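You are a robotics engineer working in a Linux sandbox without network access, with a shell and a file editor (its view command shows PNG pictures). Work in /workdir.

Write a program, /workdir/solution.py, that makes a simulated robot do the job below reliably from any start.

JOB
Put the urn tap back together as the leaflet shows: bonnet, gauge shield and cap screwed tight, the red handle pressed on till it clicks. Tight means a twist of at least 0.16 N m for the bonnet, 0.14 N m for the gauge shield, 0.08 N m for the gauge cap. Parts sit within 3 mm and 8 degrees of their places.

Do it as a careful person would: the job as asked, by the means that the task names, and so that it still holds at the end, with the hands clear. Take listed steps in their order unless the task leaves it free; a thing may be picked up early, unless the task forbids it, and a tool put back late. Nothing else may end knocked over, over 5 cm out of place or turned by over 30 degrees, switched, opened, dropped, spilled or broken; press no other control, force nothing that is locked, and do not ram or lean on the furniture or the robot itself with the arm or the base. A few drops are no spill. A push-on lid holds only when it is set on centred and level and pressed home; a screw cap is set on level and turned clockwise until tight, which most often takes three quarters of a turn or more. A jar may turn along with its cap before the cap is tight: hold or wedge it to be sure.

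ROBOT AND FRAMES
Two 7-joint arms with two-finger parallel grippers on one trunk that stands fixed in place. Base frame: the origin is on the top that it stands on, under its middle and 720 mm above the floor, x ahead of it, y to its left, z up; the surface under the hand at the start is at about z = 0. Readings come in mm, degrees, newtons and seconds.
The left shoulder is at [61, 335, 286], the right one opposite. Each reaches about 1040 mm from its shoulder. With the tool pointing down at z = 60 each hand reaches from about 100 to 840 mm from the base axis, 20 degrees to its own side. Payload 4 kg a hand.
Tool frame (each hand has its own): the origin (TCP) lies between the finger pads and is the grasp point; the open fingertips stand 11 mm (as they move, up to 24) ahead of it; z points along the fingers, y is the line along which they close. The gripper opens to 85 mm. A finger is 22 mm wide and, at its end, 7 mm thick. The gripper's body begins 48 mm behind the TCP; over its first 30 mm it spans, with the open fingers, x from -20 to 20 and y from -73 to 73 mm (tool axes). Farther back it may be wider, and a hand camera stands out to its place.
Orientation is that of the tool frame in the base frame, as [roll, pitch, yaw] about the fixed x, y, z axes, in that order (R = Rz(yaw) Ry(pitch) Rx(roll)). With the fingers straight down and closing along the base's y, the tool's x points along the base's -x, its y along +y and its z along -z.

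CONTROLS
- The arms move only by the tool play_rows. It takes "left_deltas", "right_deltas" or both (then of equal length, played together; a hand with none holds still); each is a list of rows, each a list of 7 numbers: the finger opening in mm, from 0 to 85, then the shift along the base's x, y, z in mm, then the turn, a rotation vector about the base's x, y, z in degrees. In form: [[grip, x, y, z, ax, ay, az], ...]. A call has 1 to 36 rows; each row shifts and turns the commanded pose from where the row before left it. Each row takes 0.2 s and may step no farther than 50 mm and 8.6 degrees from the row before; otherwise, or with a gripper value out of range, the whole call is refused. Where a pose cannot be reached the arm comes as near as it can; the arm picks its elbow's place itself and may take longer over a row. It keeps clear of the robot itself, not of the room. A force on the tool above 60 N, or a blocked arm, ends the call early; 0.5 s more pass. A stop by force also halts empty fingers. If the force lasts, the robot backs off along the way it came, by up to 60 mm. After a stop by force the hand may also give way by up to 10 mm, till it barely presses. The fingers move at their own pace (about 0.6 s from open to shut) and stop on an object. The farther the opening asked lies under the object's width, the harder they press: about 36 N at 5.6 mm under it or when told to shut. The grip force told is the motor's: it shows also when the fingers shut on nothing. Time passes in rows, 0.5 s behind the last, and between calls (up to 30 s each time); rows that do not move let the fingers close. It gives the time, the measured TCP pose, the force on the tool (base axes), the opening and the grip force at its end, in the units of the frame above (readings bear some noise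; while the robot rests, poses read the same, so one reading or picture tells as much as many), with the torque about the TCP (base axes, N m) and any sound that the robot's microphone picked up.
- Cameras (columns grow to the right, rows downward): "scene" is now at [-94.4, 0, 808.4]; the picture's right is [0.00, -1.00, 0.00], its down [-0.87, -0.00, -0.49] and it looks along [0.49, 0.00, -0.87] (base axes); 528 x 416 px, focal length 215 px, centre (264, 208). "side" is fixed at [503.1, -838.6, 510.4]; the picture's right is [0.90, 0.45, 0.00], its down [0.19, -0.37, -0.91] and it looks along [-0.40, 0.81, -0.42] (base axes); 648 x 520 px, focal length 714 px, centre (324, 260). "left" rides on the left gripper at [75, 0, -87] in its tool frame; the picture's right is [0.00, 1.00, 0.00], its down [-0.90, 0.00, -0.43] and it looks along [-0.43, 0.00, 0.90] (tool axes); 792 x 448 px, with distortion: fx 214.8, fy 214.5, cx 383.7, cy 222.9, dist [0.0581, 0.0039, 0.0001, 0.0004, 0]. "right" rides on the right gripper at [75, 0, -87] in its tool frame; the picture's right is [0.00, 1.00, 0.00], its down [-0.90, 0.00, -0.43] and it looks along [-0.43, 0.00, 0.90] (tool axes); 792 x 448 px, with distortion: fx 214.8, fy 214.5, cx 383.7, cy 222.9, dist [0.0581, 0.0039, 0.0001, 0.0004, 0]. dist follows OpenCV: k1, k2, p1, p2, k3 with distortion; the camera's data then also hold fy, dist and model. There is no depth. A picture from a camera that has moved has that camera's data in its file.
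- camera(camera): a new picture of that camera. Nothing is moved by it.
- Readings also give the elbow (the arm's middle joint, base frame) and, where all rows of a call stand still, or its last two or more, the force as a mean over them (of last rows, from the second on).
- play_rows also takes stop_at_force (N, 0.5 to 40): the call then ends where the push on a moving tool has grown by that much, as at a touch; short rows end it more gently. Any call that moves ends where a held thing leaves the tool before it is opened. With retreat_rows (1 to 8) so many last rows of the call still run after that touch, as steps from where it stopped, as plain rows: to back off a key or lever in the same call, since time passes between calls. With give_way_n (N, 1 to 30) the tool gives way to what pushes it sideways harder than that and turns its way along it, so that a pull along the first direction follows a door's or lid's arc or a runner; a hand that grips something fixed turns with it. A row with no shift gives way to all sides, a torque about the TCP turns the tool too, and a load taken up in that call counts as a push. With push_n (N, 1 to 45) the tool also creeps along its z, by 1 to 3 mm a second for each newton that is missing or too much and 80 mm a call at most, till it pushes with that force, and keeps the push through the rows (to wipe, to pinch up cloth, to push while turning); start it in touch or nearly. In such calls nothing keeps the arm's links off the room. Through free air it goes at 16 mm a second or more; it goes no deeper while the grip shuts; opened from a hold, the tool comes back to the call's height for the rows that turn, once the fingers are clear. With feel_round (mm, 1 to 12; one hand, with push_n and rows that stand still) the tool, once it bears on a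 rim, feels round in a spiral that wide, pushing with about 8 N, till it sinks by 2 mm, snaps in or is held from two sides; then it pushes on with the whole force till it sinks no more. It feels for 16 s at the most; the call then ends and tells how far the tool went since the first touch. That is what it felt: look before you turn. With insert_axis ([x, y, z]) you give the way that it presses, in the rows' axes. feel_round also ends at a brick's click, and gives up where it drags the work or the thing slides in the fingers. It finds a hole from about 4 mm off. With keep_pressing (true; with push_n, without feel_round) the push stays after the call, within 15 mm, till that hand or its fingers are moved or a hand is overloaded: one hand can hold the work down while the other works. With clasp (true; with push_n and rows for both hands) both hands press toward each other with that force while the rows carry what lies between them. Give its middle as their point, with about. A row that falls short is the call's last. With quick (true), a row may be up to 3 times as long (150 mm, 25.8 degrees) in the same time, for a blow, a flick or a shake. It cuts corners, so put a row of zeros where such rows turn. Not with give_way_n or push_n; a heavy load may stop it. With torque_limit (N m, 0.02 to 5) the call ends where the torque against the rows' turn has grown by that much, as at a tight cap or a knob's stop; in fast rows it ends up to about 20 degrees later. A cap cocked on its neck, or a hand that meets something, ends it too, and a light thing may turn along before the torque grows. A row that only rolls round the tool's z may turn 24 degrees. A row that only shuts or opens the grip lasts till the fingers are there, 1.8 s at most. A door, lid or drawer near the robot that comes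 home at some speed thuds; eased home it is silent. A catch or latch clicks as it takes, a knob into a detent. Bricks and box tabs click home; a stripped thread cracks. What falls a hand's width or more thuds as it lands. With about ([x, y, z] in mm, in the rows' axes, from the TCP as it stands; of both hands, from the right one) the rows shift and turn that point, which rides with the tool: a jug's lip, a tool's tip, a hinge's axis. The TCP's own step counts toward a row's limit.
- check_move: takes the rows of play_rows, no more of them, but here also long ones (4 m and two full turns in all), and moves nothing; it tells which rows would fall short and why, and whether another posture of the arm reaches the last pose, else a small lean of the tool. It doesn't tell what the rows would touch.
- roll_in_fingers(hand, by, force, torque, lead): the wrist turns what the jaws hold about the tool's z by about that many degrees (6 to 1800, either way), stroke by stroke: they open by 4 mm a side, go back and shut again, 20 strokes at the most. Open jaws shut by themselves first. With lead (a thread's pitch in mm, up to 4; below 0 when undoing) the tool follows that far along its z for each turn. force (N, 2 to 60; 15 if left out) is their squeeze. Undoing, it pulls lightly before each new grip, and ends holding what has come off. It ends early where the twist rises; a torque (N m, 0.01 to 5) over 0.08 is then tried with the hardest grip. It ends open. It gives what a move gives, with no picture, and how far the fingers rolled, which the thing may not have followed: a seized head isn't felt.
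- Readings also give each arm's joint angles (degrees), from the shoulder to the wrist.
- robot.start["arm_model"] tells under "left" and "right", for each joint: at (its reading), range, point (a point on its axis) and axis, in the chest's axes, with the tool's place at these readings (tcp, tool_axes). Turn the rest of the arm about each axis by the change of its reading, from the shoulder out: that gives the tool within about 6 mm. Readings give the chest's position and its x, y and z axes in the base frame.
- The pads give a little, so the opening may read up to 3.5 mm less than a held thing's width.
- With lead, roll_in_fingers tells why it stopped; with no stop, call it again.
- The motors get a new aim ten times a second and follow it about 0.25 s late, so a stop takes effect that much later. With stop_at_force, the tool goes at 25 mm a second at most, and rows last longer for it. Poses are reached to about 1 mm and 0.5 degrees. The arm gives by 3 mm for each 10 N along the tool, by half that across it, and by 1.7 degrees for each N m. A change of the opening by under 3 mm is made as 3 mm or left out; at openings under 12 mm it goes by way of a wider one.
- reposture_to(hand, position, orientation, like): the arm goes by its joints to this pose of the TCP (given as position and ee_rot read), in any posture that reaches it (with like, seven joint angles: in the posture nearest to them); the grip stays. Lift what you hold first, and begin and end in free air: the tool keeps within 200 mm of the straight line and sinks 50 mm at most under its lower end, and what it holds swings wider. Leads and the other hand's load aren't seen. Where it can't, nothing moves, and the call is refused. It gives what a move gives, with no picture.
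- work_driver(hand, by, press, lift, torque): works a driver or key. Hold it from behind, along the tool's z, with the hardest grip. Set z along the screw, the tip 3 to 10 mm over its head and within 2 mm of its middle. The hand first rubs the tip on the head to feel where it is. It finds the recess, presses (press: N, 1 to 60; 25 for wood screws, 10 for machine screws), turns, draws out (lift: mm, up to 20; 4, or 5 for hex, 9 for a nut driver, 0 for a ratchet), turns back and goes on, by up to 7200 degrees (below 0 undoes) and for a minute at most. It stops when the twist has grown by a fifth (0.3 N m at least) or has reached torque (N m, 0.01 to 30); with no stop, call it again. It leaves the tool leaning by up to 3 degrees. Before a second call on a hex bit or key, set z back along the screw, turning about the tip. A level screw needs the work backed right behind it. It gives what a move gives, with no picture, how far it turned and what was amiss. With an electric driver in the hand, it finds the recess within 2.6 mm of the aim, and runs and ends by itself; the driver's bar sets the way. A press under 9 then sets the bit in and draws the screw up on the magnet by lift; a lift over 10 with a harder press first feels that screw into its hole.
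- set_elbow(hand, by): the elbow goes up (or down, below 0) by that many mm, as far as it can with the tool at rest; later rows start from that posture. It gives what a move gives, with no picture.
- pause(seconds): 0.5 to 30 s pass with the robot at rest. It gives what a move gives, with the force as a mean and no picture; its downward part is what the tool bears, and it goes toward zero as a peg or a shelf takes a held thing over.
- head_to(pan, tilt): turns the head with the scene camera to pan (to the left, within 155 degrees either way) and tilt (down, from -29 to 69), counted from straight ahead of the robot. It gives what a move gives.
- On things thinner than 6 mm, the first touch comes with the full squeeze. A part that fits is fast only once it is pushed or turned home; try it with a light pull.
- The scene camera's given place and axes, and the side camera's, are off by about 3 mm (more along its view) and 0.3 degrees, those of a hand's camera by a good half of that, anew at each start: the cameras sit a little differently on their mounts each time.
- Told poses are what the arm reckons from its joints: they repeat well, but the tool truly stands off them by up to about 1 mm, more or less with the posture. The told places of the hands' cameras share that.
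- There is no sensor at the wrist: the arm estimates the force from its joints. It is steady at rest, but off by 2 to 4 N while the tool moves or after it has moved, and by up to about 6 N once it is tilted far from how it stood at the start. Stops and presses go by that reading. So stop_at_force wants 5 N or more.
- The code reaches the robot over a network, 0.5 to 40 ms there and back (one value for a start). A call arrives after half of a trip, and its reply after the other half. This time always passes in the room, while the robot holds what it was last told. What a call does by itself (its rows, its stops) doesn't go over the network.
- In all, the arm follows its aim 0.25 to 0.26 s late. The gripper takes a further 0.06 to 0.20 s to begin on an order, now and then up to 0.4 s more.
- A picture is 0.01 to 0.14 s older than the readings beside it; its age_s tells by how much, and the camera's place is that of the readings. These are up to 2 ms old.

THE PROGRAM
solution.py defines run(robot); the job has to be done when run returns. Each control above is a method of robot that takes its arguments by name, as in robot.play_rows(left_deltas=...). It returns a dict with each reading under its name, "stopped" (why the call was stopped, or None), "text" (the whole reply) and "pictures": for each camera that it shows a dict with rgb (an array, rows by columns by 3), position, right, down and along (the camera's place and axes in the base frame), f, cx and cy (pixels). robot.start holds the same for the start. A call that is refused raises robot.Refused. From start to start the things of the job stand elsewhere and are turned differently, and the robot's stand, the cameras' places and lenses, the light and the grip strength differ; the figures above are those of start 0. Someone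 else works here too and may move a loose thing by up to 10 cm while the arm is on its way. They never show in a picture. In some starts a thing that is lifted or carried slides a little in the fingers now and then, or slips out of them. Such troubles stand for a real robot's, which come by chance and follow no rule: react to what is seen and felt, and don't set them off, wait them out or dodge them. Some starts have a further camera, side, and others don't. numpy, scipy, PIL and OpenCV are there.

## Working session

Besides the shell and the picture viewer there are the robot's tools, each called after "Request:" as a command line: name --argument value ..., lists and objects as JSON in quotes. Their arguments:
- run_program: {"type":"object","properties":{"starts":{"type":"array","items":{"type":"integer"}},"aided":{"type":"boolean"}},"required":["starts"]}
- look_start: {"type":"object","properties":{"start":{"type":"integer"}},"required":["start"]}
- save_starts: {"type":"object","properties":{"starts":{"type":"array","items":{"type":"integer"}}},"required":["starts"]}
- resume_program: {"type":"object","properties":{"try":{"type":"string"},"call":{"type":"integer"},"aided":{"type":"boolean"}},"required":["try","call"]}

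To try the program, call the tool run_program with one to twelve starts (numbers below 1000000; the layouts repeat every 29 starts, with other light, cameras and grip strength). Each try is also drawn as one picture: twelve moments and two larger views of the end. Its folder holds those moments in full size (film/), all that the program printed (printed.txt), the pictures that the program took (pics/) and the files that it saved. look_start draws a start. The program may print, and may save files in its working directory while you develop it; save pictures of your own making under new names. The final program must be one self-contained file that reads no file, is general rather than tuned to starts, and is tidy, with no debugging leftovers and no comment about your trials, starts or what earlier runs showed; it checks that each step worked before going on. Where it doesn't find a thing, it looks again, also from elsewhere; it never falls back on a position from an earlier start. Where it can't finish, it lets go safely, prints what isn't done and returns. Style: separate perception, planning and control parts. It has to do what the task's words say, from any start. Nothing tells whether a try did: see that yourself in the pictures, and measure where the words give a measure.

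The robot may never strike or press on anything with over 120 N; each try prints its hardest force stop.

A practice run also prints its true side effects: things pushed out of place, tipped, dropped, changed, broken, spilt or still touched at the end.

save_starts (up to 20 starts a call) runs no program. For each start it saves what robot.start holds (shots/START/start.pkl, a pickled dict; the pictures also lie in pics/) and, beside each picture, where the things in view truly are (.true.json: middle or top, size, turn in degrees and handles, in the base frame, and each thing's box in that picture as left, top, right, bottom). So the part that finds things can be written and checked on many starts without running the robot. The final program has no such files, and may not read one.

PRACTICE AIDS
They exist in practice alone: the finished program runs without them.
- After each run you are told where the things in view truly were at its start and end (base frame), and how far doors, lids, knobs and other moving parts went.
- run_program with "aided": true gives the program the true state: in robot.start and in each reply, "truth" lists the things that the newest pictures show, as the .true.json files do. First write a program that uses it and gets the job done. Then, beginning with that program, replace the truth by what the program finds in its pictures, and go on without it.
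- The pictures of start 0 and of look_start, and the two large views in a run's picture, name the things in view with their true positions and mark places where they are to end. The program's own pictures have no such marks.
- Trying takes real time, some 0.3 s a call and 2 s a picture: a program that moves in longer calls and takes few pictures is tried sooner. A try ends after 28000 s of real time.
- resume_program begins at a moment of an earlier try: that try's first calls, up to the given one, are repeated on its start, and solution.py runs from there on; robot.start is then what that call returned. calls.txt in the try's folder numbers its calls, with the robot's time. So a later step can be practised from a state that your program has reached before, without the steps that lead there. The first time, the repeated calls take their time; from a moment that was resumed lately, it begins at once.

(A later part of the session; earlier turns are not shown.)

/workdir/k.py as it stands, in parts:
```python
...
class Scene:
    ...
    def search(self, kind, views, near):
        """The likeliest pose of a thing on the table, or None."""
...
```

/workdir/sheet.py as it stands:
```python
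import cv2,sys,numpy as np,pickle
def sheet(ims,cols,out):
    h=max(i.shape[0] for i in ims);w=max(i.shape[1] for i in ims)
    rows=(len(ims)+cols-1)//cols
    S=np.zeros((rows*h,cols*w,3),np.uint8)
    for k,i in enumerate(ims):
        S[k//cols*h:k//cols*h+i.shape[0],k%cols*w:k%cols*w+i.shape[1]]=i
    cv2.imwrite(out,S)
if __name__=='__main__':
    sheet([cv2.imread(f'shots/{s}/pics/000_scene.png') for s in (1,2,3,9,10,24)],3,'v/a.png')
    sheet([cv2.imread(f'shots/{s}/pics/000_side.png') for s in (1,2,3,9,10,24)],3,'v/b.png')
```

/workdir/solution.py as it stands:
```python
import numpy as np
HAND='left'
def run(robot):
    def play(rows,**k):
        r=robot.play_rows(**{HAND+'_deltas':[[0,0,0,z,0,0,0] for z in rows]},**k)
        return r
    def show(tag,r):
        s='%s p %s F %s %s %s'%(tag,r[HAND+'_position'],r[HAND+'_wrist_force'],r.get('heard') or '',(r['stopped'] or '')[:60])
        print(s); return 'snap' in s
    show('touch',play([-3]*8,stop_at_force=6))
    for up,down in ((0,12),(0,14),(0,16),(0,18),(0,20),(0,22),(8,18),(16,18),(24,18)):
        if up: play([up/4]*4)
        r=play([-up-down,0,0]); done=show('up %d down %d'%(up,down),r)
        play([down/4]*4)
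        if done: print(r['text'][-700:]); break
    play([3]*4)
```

Request:
resume_program --try "043_start21" --call 524 --aided true

```text
start 21: the program ran to its end; ended at 857 s after 17 calls; force stops 0; side effects: none; picture: runs/045_start21/film.png
truly, at the start (base frame, mm): seat cup middle [126.0, 103.0, 11.0], turned 56.0 degrees; valve stem middle [95.0, 149.0, 26.0], turned -137.0 degrees; valve spring middle [212.0, -227.0, 8.0], turned -175.0 degrees; gauge seal middle [89.0, -128.0, 4.0], turned -31.0 degrees; sight tube middle [292.0, 118.0, 54.0], turned -91.0 degrees; bonnet middle [167.0, 175.0, 21.0], turned -121.0 degrees; tap handle middle [370.0, 238.0, 9.0], turned -138.0 degrees; gauge shield middle [116.0, 27.0, 14.0], turned 138.0 degrees; gauge cap middle [102.0, -30.0, 8.0], turned 136.0 degrees; leaflet middle [442.0, -70.0, 133.0], turned -93.0 degrees; draining block middle [292.0, 143.0, 9.0], turned -91.0 degrees
truly, at the end (base frame, mm): seat cup middle [230.0, -12.0, 69.0], turned 25.0 degrees; valve stem middle [231.0, -12.0, 92.0], turned -167.0 degrees; valve spring middle [230.0, -12.0, 92.0], turned -163.0 degrees; gauge seal middle [89.0, -128.0, 4.0], turned -31.0 degrees; sight tube middle [292.0, 118.0, 54.0], turned -91.0 degrees; bonnet middle [230.0, -11.0, 85.0], turned -136.0 degrees; tap handle middle [230.0, -12.0, 132.0], turned -91.0 degrees; gauge shield middle [116.0, 27.0, 14.0], turned 138.0 degrees; gauge cap middle [102.0, -30.0, 8.0], turned 136.0 degrees; leaflet middle [442.0, -70.0, 133.0], turned -93.0 degrees; draining block middle [292.0, 143.0, 9.0], turned -91.0 degrees; leaflet middle [506.0, -710.0, 133.0], turned -91.0 degrees; wash arm middle [280.0,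 -707.0, 13.0], turned -91.0 degrees; rinse arm middle [352.0, -708.0, 10.0], turned -91.0 degrees; wash jet middle [267.0, -454.0, 17.0], turned -91.0 degrees; thrust washer middle [335.0, -468.0, 3.0], turned -91.0 degrees
touch p [229.7, -11.8, 181.0] F [0.2, -1.5, 2.4]  stopped in row 7 (left hand): the force on the tool changed 
up 0 down 12 p [230.0, -12.7, 178.6] F [0.1, 0.0, 21.5]  
up 0 down 14 p [230.3, -13.2, 178.7] F [-1.8, 1.8, 26.0]  
up 0 down 16 p [229.9, -12.2, 178.8] F [-3.1, 4.4, 31.0]  
up 0 down 18 p [229.8, -12.4, 178.6] F [-3.1, 4.7, 36.4]  
up 0 down 20 p [230.3, -12.2, 178.6] F [-2.4, 6.4, 39.1]  
up 0 down 22 p [230.3, -12.1, 178.7] F [-2.4, 7.8, 42.7]  
up 8 down 18 p [230.3, -12.2, 178.7] F [-2.0, 5.5, 36.1] snap 
 21.2
left_joint angles: [49.7, 20.1, -18.0, 109.3, 7.9, 51.7, 19.2]
left_elbow: [157.0, 225.2, 682.1]
right_position: [300.5, -673.7, 330.4]
right_ee_rot: [-179.9, -0.3, -55.1]
right_wrist_force: [1.1, 0.2, -1.7]
right_mean force: [1.14, 0.3, -1.62]
right_moment: [-0.13, 0.27, 0.04]
right_width: 85.1
right_grasp_force: 0.1
right_joint angles: [-58.9, 15.0, -4.8, 84.7, 1.2, 80.0, -1.0]
right_elbow: [112.2, -426.1, 692.0]
left joints allow a turn about the tool's z of: [220.0, -250.0]
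chest position: [-0.1, -0.2, 285.8]
chest axes: [[1.0, 0.0, 0.0003], [0.0, 1.0, 0.0], [-0.0003, 0.0, 1.0]]
head pan, tilt: [9.0, 67.1]
heard: snap
hardest press of base, trunk or arm so far: 55 N
stops so far: 4
```

```bash
cd /workdir && cat > jab2.py <<'E'
import numpy as np
HAND='left'
def run(robot):
    def play(rows,g=0,**k):
        return robot.play_rows(**{HAND+'_deltas':[[g,*(v if np.ndim(v) else (0,0,v)),0,0,0] for v in rows]},**k)
    def show(tag,r):
        s='%s p %s F %s w %s %s %s'%(tag,r[HAND+'_position'],r[HAND+'_wrist_force'],r[HAND+'_width'],r.get('heard') or '',(r['stopped'] or '')[:60])
        print(s); return 'snap' in s
    show('touch',play([-3]*8,stop_at_force=6))
    done=False
    for dx,dy in ((0.5,0),(0,-0.5),(-0.8,0),(0,0.8)):
        n=0
        while n<8 and not done:
            n+=1; done=show('side %s %s step %d'%(dx,dy,n),play([(dx,dy,-2),0,0]))
        play([(-dx,-dy,2)]*n)
        if done: break
    r=play([3]*2); r=play([0],g=24)
    r=play([(153-r[HAND+'_position'][2])/6]*6,g=24); show('over',r)
    show('grip',play([0,0,0],g=0))
    for i in range(10): show('pull',play([1.5,0,0],g=0))
    play([0],g=24); play([10]*5,g=24)
E
cp jab2.py solution.py
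```

```text
(no output)
```

Request:
resume_program --try "043_start21" --call 524 --aided true

```text
start 21: the program ran to its end; ended at 901 s after 53 calls; force stops 0; side effects: none; picture: runs/046_start21/film.png
truly, at the start (base frame, mm): seat cup middle [126.0, 103.0, 11.0], turned 56.0 degrees; valve stem middle [95.0, 149.0, 26.0], turned -137.0 degrees; valve spring middle [212.0, -227.0, 8.0], turned -175.0 degrees; gauge seal middle [89.0, -128.0, 4.0], turned -31.0 degrees; sight tube middle [292.0, 118.0, 54.0], turned -91.0 degrees; bonnet middle [167.0, 175.0, 21.0], turned -121.0 degrees; tap handle middle [370.0, 238.0, 9.0], turned -138.0 degrees; gauge shield middle [116.0, 27.0, 14.0], turned 138.0 degrees; gauge cap middle [102.0, -30.0, 8.0], turned 136.0 degrees; leaflet middle [442.0, -70.0, 133.0], turned -93.0 degrees; draining block middle [292.0, 143.0, 9.0], turned -91.0 degrees
truly, at the end (base frame, mm): gauge seal middle [89.0, -128.0, 4.0], turned -31.0 degrees; sight tube middle [292.0, 118.0, 54.0], turned -91.0 degrees; bonnet middle [230.0, -11.0, 85.0], turned -135.0 degrees; tap handle middle [230.0, -11.0, 133.0], turned -91.0 degrees; gauge shield middle [116.0, 27.0, 14.0], turned 138.0 degrees; gauge cap middle [102.0, -30.0, 8.0], turned 136.0 degrees; leaflet middle [442.0, -70.0, 133.0], turned -93.0 degrees; draining block middle [292.0, 143.0, 9.0], turned -91.0 degrees; leaflet middle [506.0, -710.0, 133.0], turned -91.0 degrees; wash arm middle [280.0, -707.0, 13.0], turned -91.0 degrees; rinse arm middle [352.0, -708.0, 10.0], turned -91.0 degrees; wash jet middle [267.0, -454.0, 17.0], turned -91.0 degrees; thrust washer middle [335.0, -468.0, 3.0], turned -91.0 degrees; wash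 jet middle [222.0, -453.0, 17.0], turned -91.0 degrees; wash jet middle [177.0, -453.0, 17.0], turned -91.0 degrees; wash jet middle [268.0, -410.0, 17.0], turned -91.0 degrees
7 p [232.6, -12.8, 178.9] F [-3.4, 1.2, 26.2] w 0.0  
side 0.5 0 step 8 p [232.9, -13.2, 179.0] F [-4.5, 2.7, 30.6] w 0.0  
side 0 -0.5 step 1 p [229.9, -11.7, 180.4] F [0.7, -0.7, 2.4] w 0.0  
side 0 -0.5 step 2 p [229.6, -12.7, 179.8] F [1.3, 0.2, 5.2] w 0.0  
side 0 -0.5 step 3 p [230.1, -13.9, 178.9] F [0.5, 0.5, 9.7] w 0.0  
side 0 -0.5 step 4 p [229.7, -13.9, 178.7] F [0.6, 0.5, 12.4] w 0.0  
side 0 -0.5 step 5 p [230.1, -14.5, 179.0] F [0.2, 2.8, 17.7] w 0.0  
side 0 -0.5 step 6 p [230.5, -14.4, 179.0] F [-0.6, 3.7, 21.4] w 0.0  
side 0 -0.5 step 7 p [230.6, -14.8, 179.1] F [-1.0, 5.2, 26.0] w 0.0  
side 0 -0.5 step 8 p [230.3, -15.3, 178.9] F [-1.4, 6.3, 30.4] w 0.0  
side -0.8 0 step 1 p [229.2, -11.4, 180.4] F [0.5, -1.4, 3.2] w 0.0  
side -0.8 0 step 2 p [228.6, -12.2, 179.5] F [0.5, -1.2, 5.9] w 0.0  
side -0.8 0 step 3 p [227.9, -12.2, 179.1] F [1.0, -0.7, 9.3] w 0.0  
side -0.8 0 step 4 p [227.3, -12.6, 178.9] F [2.1, 0.0, 12.4] w 0.0  
side -0.8 0 step 5 p [226.9, -12.6, 178.9] F [2.8, 0.2, 16.4] w 0.0  
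side -0.8 0 step 6 p [227.1, -12.7, 178.8] F [3.0, 0.9, 20.5] w 0.0  
side -0.8 0 step 7 p [226.8, -13.0, 178.9] F [3.7, 1.6, 24.5] w 0.0  
side -0.8 0 step 8 p [226.6, -13.1, 179.0] F [4.2, 3.0, 28.8] w 0.0  
side 0 0.8 step 1 p [229.8, -10.6, 180.5] F [-0.8, -1.9, 3.2] w 0.0  
side 0 0.8 step 2 p [229.9, -10.5, 179.8] F [-0.7, -1.7, 6.1] w 0.0  
side 0 0.8 step 3 p [230.0, -10.1, 179.1] F [-0.4, -1.9, 9.6] w 0.0  
side 0 0.8 step 4 p [230.3, -9.9, 178.8] F [-0.7, -1.6, 12.2] w 0.0  
side 0 0.8 step 5 p [230.4, -9.8, 178.8] F [-1.1, -1.9, 16.4] w 0.0  
side 0 0.8 step 6 p [230.4, -10.0, 178.7] F [-2.0, -1.5, 20.8] w 0.0  
side 0 0.8 step 7 p [230.3, -10.0, 178.6] F [-2.5, -1.5, 24.7] w 0.0  
side 0 0.8 step 8 p [230.2, -9.9, 178.6] F [-2.6, -1.9, 28.6] w 0.0  
over p [229.1, -11.3, 152.7] F [0.6, -1.4, 1.4] w 24.1  
grip p [229.1, -11.2, 152.8] F [0.7, -1.6, 1.9] w 10.0  
pull p [229.2, -11.1, 154.7] F [0.4, -1.8, 0.2] w 10.0  
pull p [229.2, -11.2, 155.8] F [0.5, -1.4, -0.7] w 10.0  
pull p [229.4, -11.3, 157.8] F [0.6, -1.5, -0.9] w 10.0  
pull p [229.3, -11.3, 159.6] F [0.8, -1.2, -1.2] w 10.0  
pull p [229.4, -11.5, 160.6] F [1.0, -0.8, -0.8] w 10.0  
pull p [229.4, -11.4, 162.4] F [1.0, -0.6, -1.0] w 10.0  
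pull p [229.5, -11.2, 163.5] F [1.0, -0.9, -0.7] w 10.0  
pull p [229.4, -11.3, 165.4] F [0.8, -0.9, -0.6] w 10.0  
pull p [229.6, -11.1, 166.1] F [0.9, -1.0, -0.5] w 10.0  
pull p [229.3, -11.2, 168.3] F [1.0, -1.2, -1.3] w 10.0
```

```bash
cd /workdir && cat > jab3.py <<'E'
import numpy as np
HAND='left'
def run(robot):
    def play(rows,g=0,**k):
        return robot.play_rows(**{HAND+'_deltas':[[g,*(v if np.ndim(v) else (0,0,v)),0,0,0] for v in rows]},**k)
    def show(tag,r):
        s='%s %s F %s %s %s'%(tag,r[HAND+'_position'][2],r[HAND+'_wrist_force'],r.get('heard') or '',(r['stopped'] or '')[:60])
        print(s); return 'snap' in s
    show('touch',play([-3]*8,stop_at_force=6))
    for up,down in ((4,14),(8,12),(8,14),(16,12),(16,14),(4,18),(8,18),(12,18),(16,18)):
        if up: play([up/4]*4)
        r=play([-up-down,0,0]); done=show('up %d down %d'%(up,down),r)
        if done: show('wait',play([0]*5))
        play([down/4]*4)
        if done: break
    for i in range(6): show('slow',play([-2.5,0,0]))
    play([2.5]*6)
    for up,down in ((16,20),(28,22)):
        play([up/4]*4); show('up %d down %d'%(up,down),play([-up-down,0,0])); play([down/4]*4)
    r=play([3]*2); r=play([0],g=24)
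    r=play([(153-r[HAND+'_position'][2])/6]*6,g=24)
    show('grip',play([0,0,0],g=0))
    for i in range(12): show('pull',play([1.5,0,0],g=0))
    play([0],g=24); play([10]*5,g=24)
E
cp jab3.py solution.py
```

```text
(no output)
```

Request:
resume_program --try "043_start21" --call 524 --aided true

```text
start 21: the program ran to its end; ended at 887 s after 42 calls; force stops 1, the hardest at 111 N; side effects: none; picture: runs/047_start21/film.png
truly, at the start (base frame, mm): seat cup middle [126.0, 103.0, 11.0], turned 56.0 degrees; valve stem middle [95.0, 149.0, 26.0], turned -137.0 degrees; valve spring middle [212.0, -227.0, 8.0], turned -175.0 degrees; gauge seal middle [89.0, -128.0, 4.0], turned -31.0 degrees; sight tube middle [292.0, 118.0, 54.0], turned -91.0 degrees; bonnet middle [167.0, 175.0, 21.0], turned -121.0 degrees; tap handle middle [370.0, 238.0, 9.0], turned -138.0 degrees; gauge shield middle [116.0, 27.0, 14.0], turned 138.0 degrees; gauge cap middle [102.0, -30.0, 8.0], turned 136.0 degrees; leaflet middle [442.0, -70.0, 133.0], turned -93.0 degrees; draining block middle [292.0, 143.0, 9.0], turned -91.0 degrees
truly, at the end (base frame, mm): gauge seal middle [89.0, -128.0, 4.0], turned -31.0 degrees; sight tube middle [292.0, 118.0, 54.0], turned -91.0 degrees; bonnet middle [230.0, -11.0, 85.0], turned -135.0 degrees; tap handle middle [230.0, -11.0, 133.0], turned -92.0 degrees; gauge shield middle [116.0, 27.0, 14.0], turned 138.0 degrees; gauge cap middle [102.0, -30.0, 8.0], turned 136.0 degrees; leaflet middle [442.0, -70.0, 133.0], turned -93.0 degrees; draining block middle [292.0, 143.0, 9.0], turned -91.0 degrees; leaflet middle [506.0, -710.0, 133.0], turned -91.0 degrees; wash arm middle [280.0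, -707.0, 13.0], turned -91.0 degrees; rinse arm middle [352.0, -708.0, 10.0], turned -91.0 degrees; wash jet middle [267.0, -454.0, 17.0], turned -91.0 degrees; thrust washer middle [335.0, -468.0, 3.0], turned -91.0 degrees; wash jet middle [222.0, -453.0, 17.0], turned -91.0 degrees; wash jet middle [177.0, -453.0, 17.0], turned -91.0 degrees; wash jet middle [268.0, -410.0, 17.0], turned -91.0 degrees
touch 181.0 F [0.2, -1.5, 2.4]  stopped in row 7 (left hand): the force on the tool changed 
up 4 down 14 178.7 F [-0.1, 3.5, 27.9]  
up 8 down 12 178.8 F [0.0, 3.9, 24.5]  
up 8 down 14 179.5 F [-0.6, 3.9, 29.8] snap 
wait 179.5 F [-0.6, 3.8, 29.8]  
slow 180.2 F [0.6, -0.2, 4.6]  
slow 179.8 F [0.3, -0.2, 9.6]  
slow 179.7 F [0.4, 0.6, 13.8]  
slow 179.4 F [0.4, 1.8, 20.2]  
slow 179.4 F [0.2, 2.0, 24.0]  
slow 179.4 F [-0.1, 2.9, 30.3]  
up 16 down 20 179.3 F [0.7, 4.4, 40.9]  
up 28 down 22 179.8 F [0.2, -1.6, 5.7]  stopped in row 3 (left hand): the force on the tool passed i
grip 153.7 F [0.7, -0.6, 1.9]  
pull 154.4 F [0.8, -0.5, 1.2]  
pull 154.5 F [1.3, -1.1, -4.4]  
pull 154.5 F [1.2, -1.3, -7.8]  
pull 154.6 F [1.3, -1.3, -11.2]  
pull 154.6 F [1.6, -2.0, -17.4]  
pull 162.3 F [0.0, -1.2, 0.0] pop 
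pull 164.1 F [0.1, -1.0, -0.3]  
pull 165.0 F [0.2, -1.2, -0.3]  
pull 166.2 F [0.0, -1.4, -0.7]  
pull 168.3 F [-0.2, -1.0, -0.7]  
pull 169.2 F [0.1, -0.9, -0.5]  
pull 171.5 F [-0.1, -1.3, -0.7]
```

```bash
cd /workdir && cat ed.py rec.py; cat dev.py | head -40; cat src/a_geometry.py | head -30; grep -h "MATCH" runs/04*/trace.txt runs/039*/trace.txt -A1 | grep -B1 "SIGHT_FITTED.*\(shield\|tube\|spring\)" | paste - - - | sed 's/--//' | awk '{print}' | python3 -c "
import sys,re
rows=[]
for l in sys.stdin:
    m=re.search(r'score (\S+) col (\S+).*?TRUE \[(.*?)\].*SIGHT_FITTED \S+ (\w+) (\w+)',l)
    if m: rows.append((m.group(4),m.group(5),float(m.group(1)),float(m.group(2)),m.group(3).split(',')[2]))
for r in sorted(rows): print(*r,end=' ; ')
"
```

```text
def sub(f,a,b,n=1):
    f=f if '/' in f or f.endswith('.py') else __import__('glob').glob(f'src/{f}_*.py')[0]
    s=open(f).read(); assert s.count(a)>=1,(f,a); open(f,'w').write(s.replace(a,b) if n==0 else s.replace(a,b,n))
def between(f,a,b,new):
    """replace from the start of a up to (not including) b; b None = end of file"""
    f=__import__('glob').glob(f'src/{f}_*.py')[0]
    s=open(f).read(); i=s.index(a); j=s.index(b,i) if b else len(s); open(f,'w').write(s[:i]+new+s[j:])
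from k import *
class Rec:
    def __init__(s,run,start=None):
        d=glob.glob(f'runs/{int(run):03d}_start{"*" if start is None else start}')[0]; s.dir=d
        s.__dict__.update(pickle.load(open(d+'/rec.pkl','rb')))
        if 'arm_model' not in s.start: s.start=pickle.load(open(glob.glob('runs/034_start'+d.split('start')[1])[0]+'/rec.pkl','rb'))['start']
        st=s.start; chest=Pose(np.array(st["chest position"],float),Rotation.from_matrix(np.array(st["chest axes"],float).T).as_matrix())
        s.A={h:ArmModel(st['arm_model'][h],chest) for h in HANDS}; s.views={}
    def pic(s,i):
        p=dict(s.pics[i]); p['rgb']=cv2.imdecode(p['rgb'],1); return p
    def un(s,x):
        if isinstance(x,tuple):
            if x[0]=='view':
                if x[1] not in s.views: s.views[x[1]]=View(s.pic(x[1]))
                v=copy(s.views[x[1]]); v.pose=Pose(x[2],x[3]); v.covered=cv2.imdecode(x[4],0); v.index=x[1]; return v
            if x[0]=='pose': return Pose(x[1],x[2])
            if x[0]=='load': return Load(x[1],s.un(x[2]))
            if x[0]=='step': return step_of(x[1])
            if x[0]=='kind': return next(k for k in [TAP,BLOCK,*PARTS.values()] if k.label==x[1])
            if x[0]=='match': return Match(s.un(x[1]),x[2],0,x[3])
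        if isinstance(x,list): return [s.un(a) for a in x]
        if isinstance(x,dict): return {a:s.un(b) for a,b in x.items()}
        return x
    def event(s,i):
        e=s.events[i]; sc=Scene([s.A[h].foot for h in HANDS]); sc.__dict__.update(s.un(e['state']))
        for o in s.events[:i+1]:
            if 'maps' in o: sc.free,sc.clutter=o['maps'][0],o['maps'][1].astype(float)
        return sc,s.un(e['args']),e
def edgepts(shape,pose,v):
    p,_=shape.edges(pose.local(v.pose.p)); return pose.apply(p)
def truepose(name,e):
    t=e['truth'].get(PARTS[name].label); return t and np.array(t['centre'])
import pickle,glob,json,sys,time
from sheet import sheet
np.set_printoptions(precision=2,suppress=True,linewidth=200)
def tri(obs):
    A=np.zeros((3,3));b=np.zeros(3)
    for v,px in obs:
        d=v.rays([px])[0];M=np.eye(3)-np.outer(d,d);A+=M;b+=M@v.pose.p
    p=np.linalg.solve(A,b)
    return p,[np.linalg.norm(v.project(p)-px).round(1) for v,px in obs]
def loadpic(f):
    d=json.load(open(f[:-4]+'.json')); d['rgb']=cv2.imread(f)[:,:,::-1].copy(); return d
def toolpose(r,h): return Pose(np.array(r[h+'_position'],float), Rotation.from_euler('xyz',r[h+'_ee_rot'],degrees=True).as_matrix())
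def zoom(v,centre,half=50,k=5,pts=(),gain=1.0,cols=((0,0,255),(255,0,0),(0,255,255),(255,0,255))):
    c=np.round(v.project(np.array(centre,float)) if len(centre)==3 else centre).astype(int)
    hx,hy=(half,half) if np.isscalar(half) else half
    M=np.array([[k,0,(hx-c[0])*k],[0,k,(hy-c[1])*k]],float)
    im=cv2.warpAffine(cv2.convertScaleAbs(v.rgb[:,:,::-1],alpha=gain),M,(int(2*hx*k),int(2*hy*k)),flags=cv2.INTER_CUBIC)
    for P,col in zip(pts,cols):
        P=np.asarray(P,float)
        if len(P)==0: continue
        for u in (v.project(P) if P.shape[-1]==3 else P).reshape(-1,2):
            u=M@[*u,1]
            if abs(u).max()<5000: cv2.circle(im,(int(u[0]*8),int(u[1]*8)),8,col,-1,cv2.LINE_AA,3)
    return im
def circ(c,r,n=60,R=np.eye(3)):
    a=np.linspace(0,2*np.pi,n,endpoint=False); return np.array(c)+r*np.stack([np.cos(a),np.sin(a),0*a],1)@R.T
def seg(a,b,n=20): return np.linspace(np.array(a,float),np.array(b,float),n)
def boxpts(lo,hi,n=15):
    c=np.array([[x,y,z] for x in (lo[0],hi[0]) for y in (lo[1],hi[1]) for z in (lo[2],hi[2])],float)
    return np.vstack([seg(c[i],c[j],n) for i in range(8) for j in range(i) if bin(i^j).count('1')==1])
from scipy.optimize import least_squares
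MOUNT={'left':Pose(np.array([74.5,0.2,-86.7]),Rotation.from_matrix(np.array([[0,1,0],[-.903,0,-.43],[-.43,0,.903]]).T).as_matrix())}
def delta(v): return Pose(np.array(v[:3],float),Rotation.from_rotvec(np.radians(v[3:6])).as_matrix())
def paramfit(build,x0,views,prior=None,reaches=(5,3,2,1.5,1.5,1.2),verbose=True):
    """build(x,k,eye=None)->(shape,pose,campose); numeric fit with fixed sample topology per round"""
    x=np.array(x0,float)
    def raw(x,k):
        sh,pose,cp=build(x,k); eye=pose.local(cp.p)
        S=[]
        for piece,pp in sh.drawn:
"""Reassemble the urn tap with a two-armed robot, in the order of its leaflet.

Lengths are in mm, angles in degrees, places in the robot's base frame unless said otherwise.
Sections: geometry and models, perception, planning, control, the job.
"""
from contextlib import suppress
from copy import copy
from dataclasses import dataclass, field
from functools import reduce
from itertools import accumulate, chain, cycle, islice, product
from types import SimpleNamespace

import cv2
import numpy as np
from scipy import ndimage
from scipy.spatial.transform import Rotation

# ======================================================================================
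# Geometry
# ======================================================================================

HANDS = ("left", "right")
X, Y, Z = np.eye(3)
LEVEL = X + Y


def unit(v):
    v = np.asarray(v, float)
    return v / np.maximum(np.linalg.norm(v, axis=-1, keepdims=True), 1e-12)

shield False 0.23 0.73  48.0 ; shield False 0.25 0.74  48.0 ; shield False 0.27 0.73  48.0 ; shield False 0.29 0.72  14.0 ; shield False 0.29 0.73  48.0 ; shield False 0.29 0.79  48.0 ; shield False 0.29 0.82  48.0 ; shield False 0.31 0.82  14.0 ; shield False 0.35 0.7  14.0 ; shield False 0.35 0.85  48.0 ; shield False 0.35 0.92  48.0 ; shield False 0.36 0.83  14.0 ; shield False 0.37 0.79  48.0 ; shield False 0.38 0.84  48.0 ; shield False 0.38 0.88  48.0 ; shield False 0.39 0.85  48.0 ; shield False 0.4 0.76  14.0 ; shield False 0.55 0.85  14.0 ; shield True 0.47 0.82  48.0 ; shield True 0.64 0.98  130.0 ; shield True 0.7 0.97  130.0 ; shield True 0.72 0.95  130.0 ; shield True 0.72 0.96  130.0 ; shield True 0.75 0.96  130.0 ; shield True 0.75 0.98  130.0 ; shield True 0.76 0.96  130.0 ; shield True 0.76 0.97  130.0 ; shield True 0.76 0.98  130.0 ; shield True 0.77 0.96  130.0 ; shield True 0.77 0.96  130.0 ; shield True 0.78 0.94  130.0 ; shield True 0.78 0.97  130.0 ; shield True 0.79 0.99  130.0 ; shield True 0.8 0.98  130.0 ; shield True 0.81 0.95  130.0 ; shield True 0.82 0.97  130.0 ; spring False 0.37 0.03  8.0 ; spring False 0.43 0.03  8.0 ; spring False 0.57 0.33  92.0 ; spring True 0.42 0.3  92.0 ; spring True 0.44 0.25  92.0 ; spring True 0.48 0.23  92.0 ; spring True 0.5 0.25  92.0 ; spring True 0.5 0.26  92.0 ; spring True 0.5 0.26  92.0 ; spring True 0.5 0.3  92.0 ; spring True 0.51 0.27  92.0 ; spring True 0.51 0.37  92.0 ; spring True 0.53 0.26  92.0 ; spring True 0.54 0.25  92.0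 ; spring True 0.55 0.26  92.0 ; spring True 0.55 0.32  92.0 ; spring True 0.56 0.21  92.0 ; spring True 0.56 0.3  92.0 ; spring True 0.57 0.25  92.0 ; spring True 0.58 0.22  92.0 ; spring True 0.59 0.34  92.0 ; spring True 0.6 0.24  92.0 ; spring True 0.6 0.25  92.0 ; spring True 0.62 0.28  92.0 ; spring True 0.62 0.31  92.0 ; tube False 0.29 0.27  54.0 ; tube False 0.38 0.29  54.0 ; tube True 0.53 0.64  124.0 ; tube True 0.58 0.64  124.0 ; tube True 0.58 0.64  124.0 ; tube True 0.59 0.64  124.0 ; tube True 0.63 0.63  124.0 ; tube True 0.63 0.69  124.0 ; tube True 0.63 0.75  124.0 ; tube True 0.65 0.64  124.0 ; tube True 0.67 0.61  124.0 ; tube True 0.67 0.63  124.0 ; tube True 0.67 0.72  124.0 ; tube True 0.69 0.59  124.0 ; tube True 0.71 0.64  124.0 ; tube True 0.71 0.65  124.0 ; tube True 0.73 0.6  124.0 ; tube True 0.74 0.64  124.0 ; tube True 0.75 0.62  124.0 ; tube True 0.76 0.63  124.0 ; 
```

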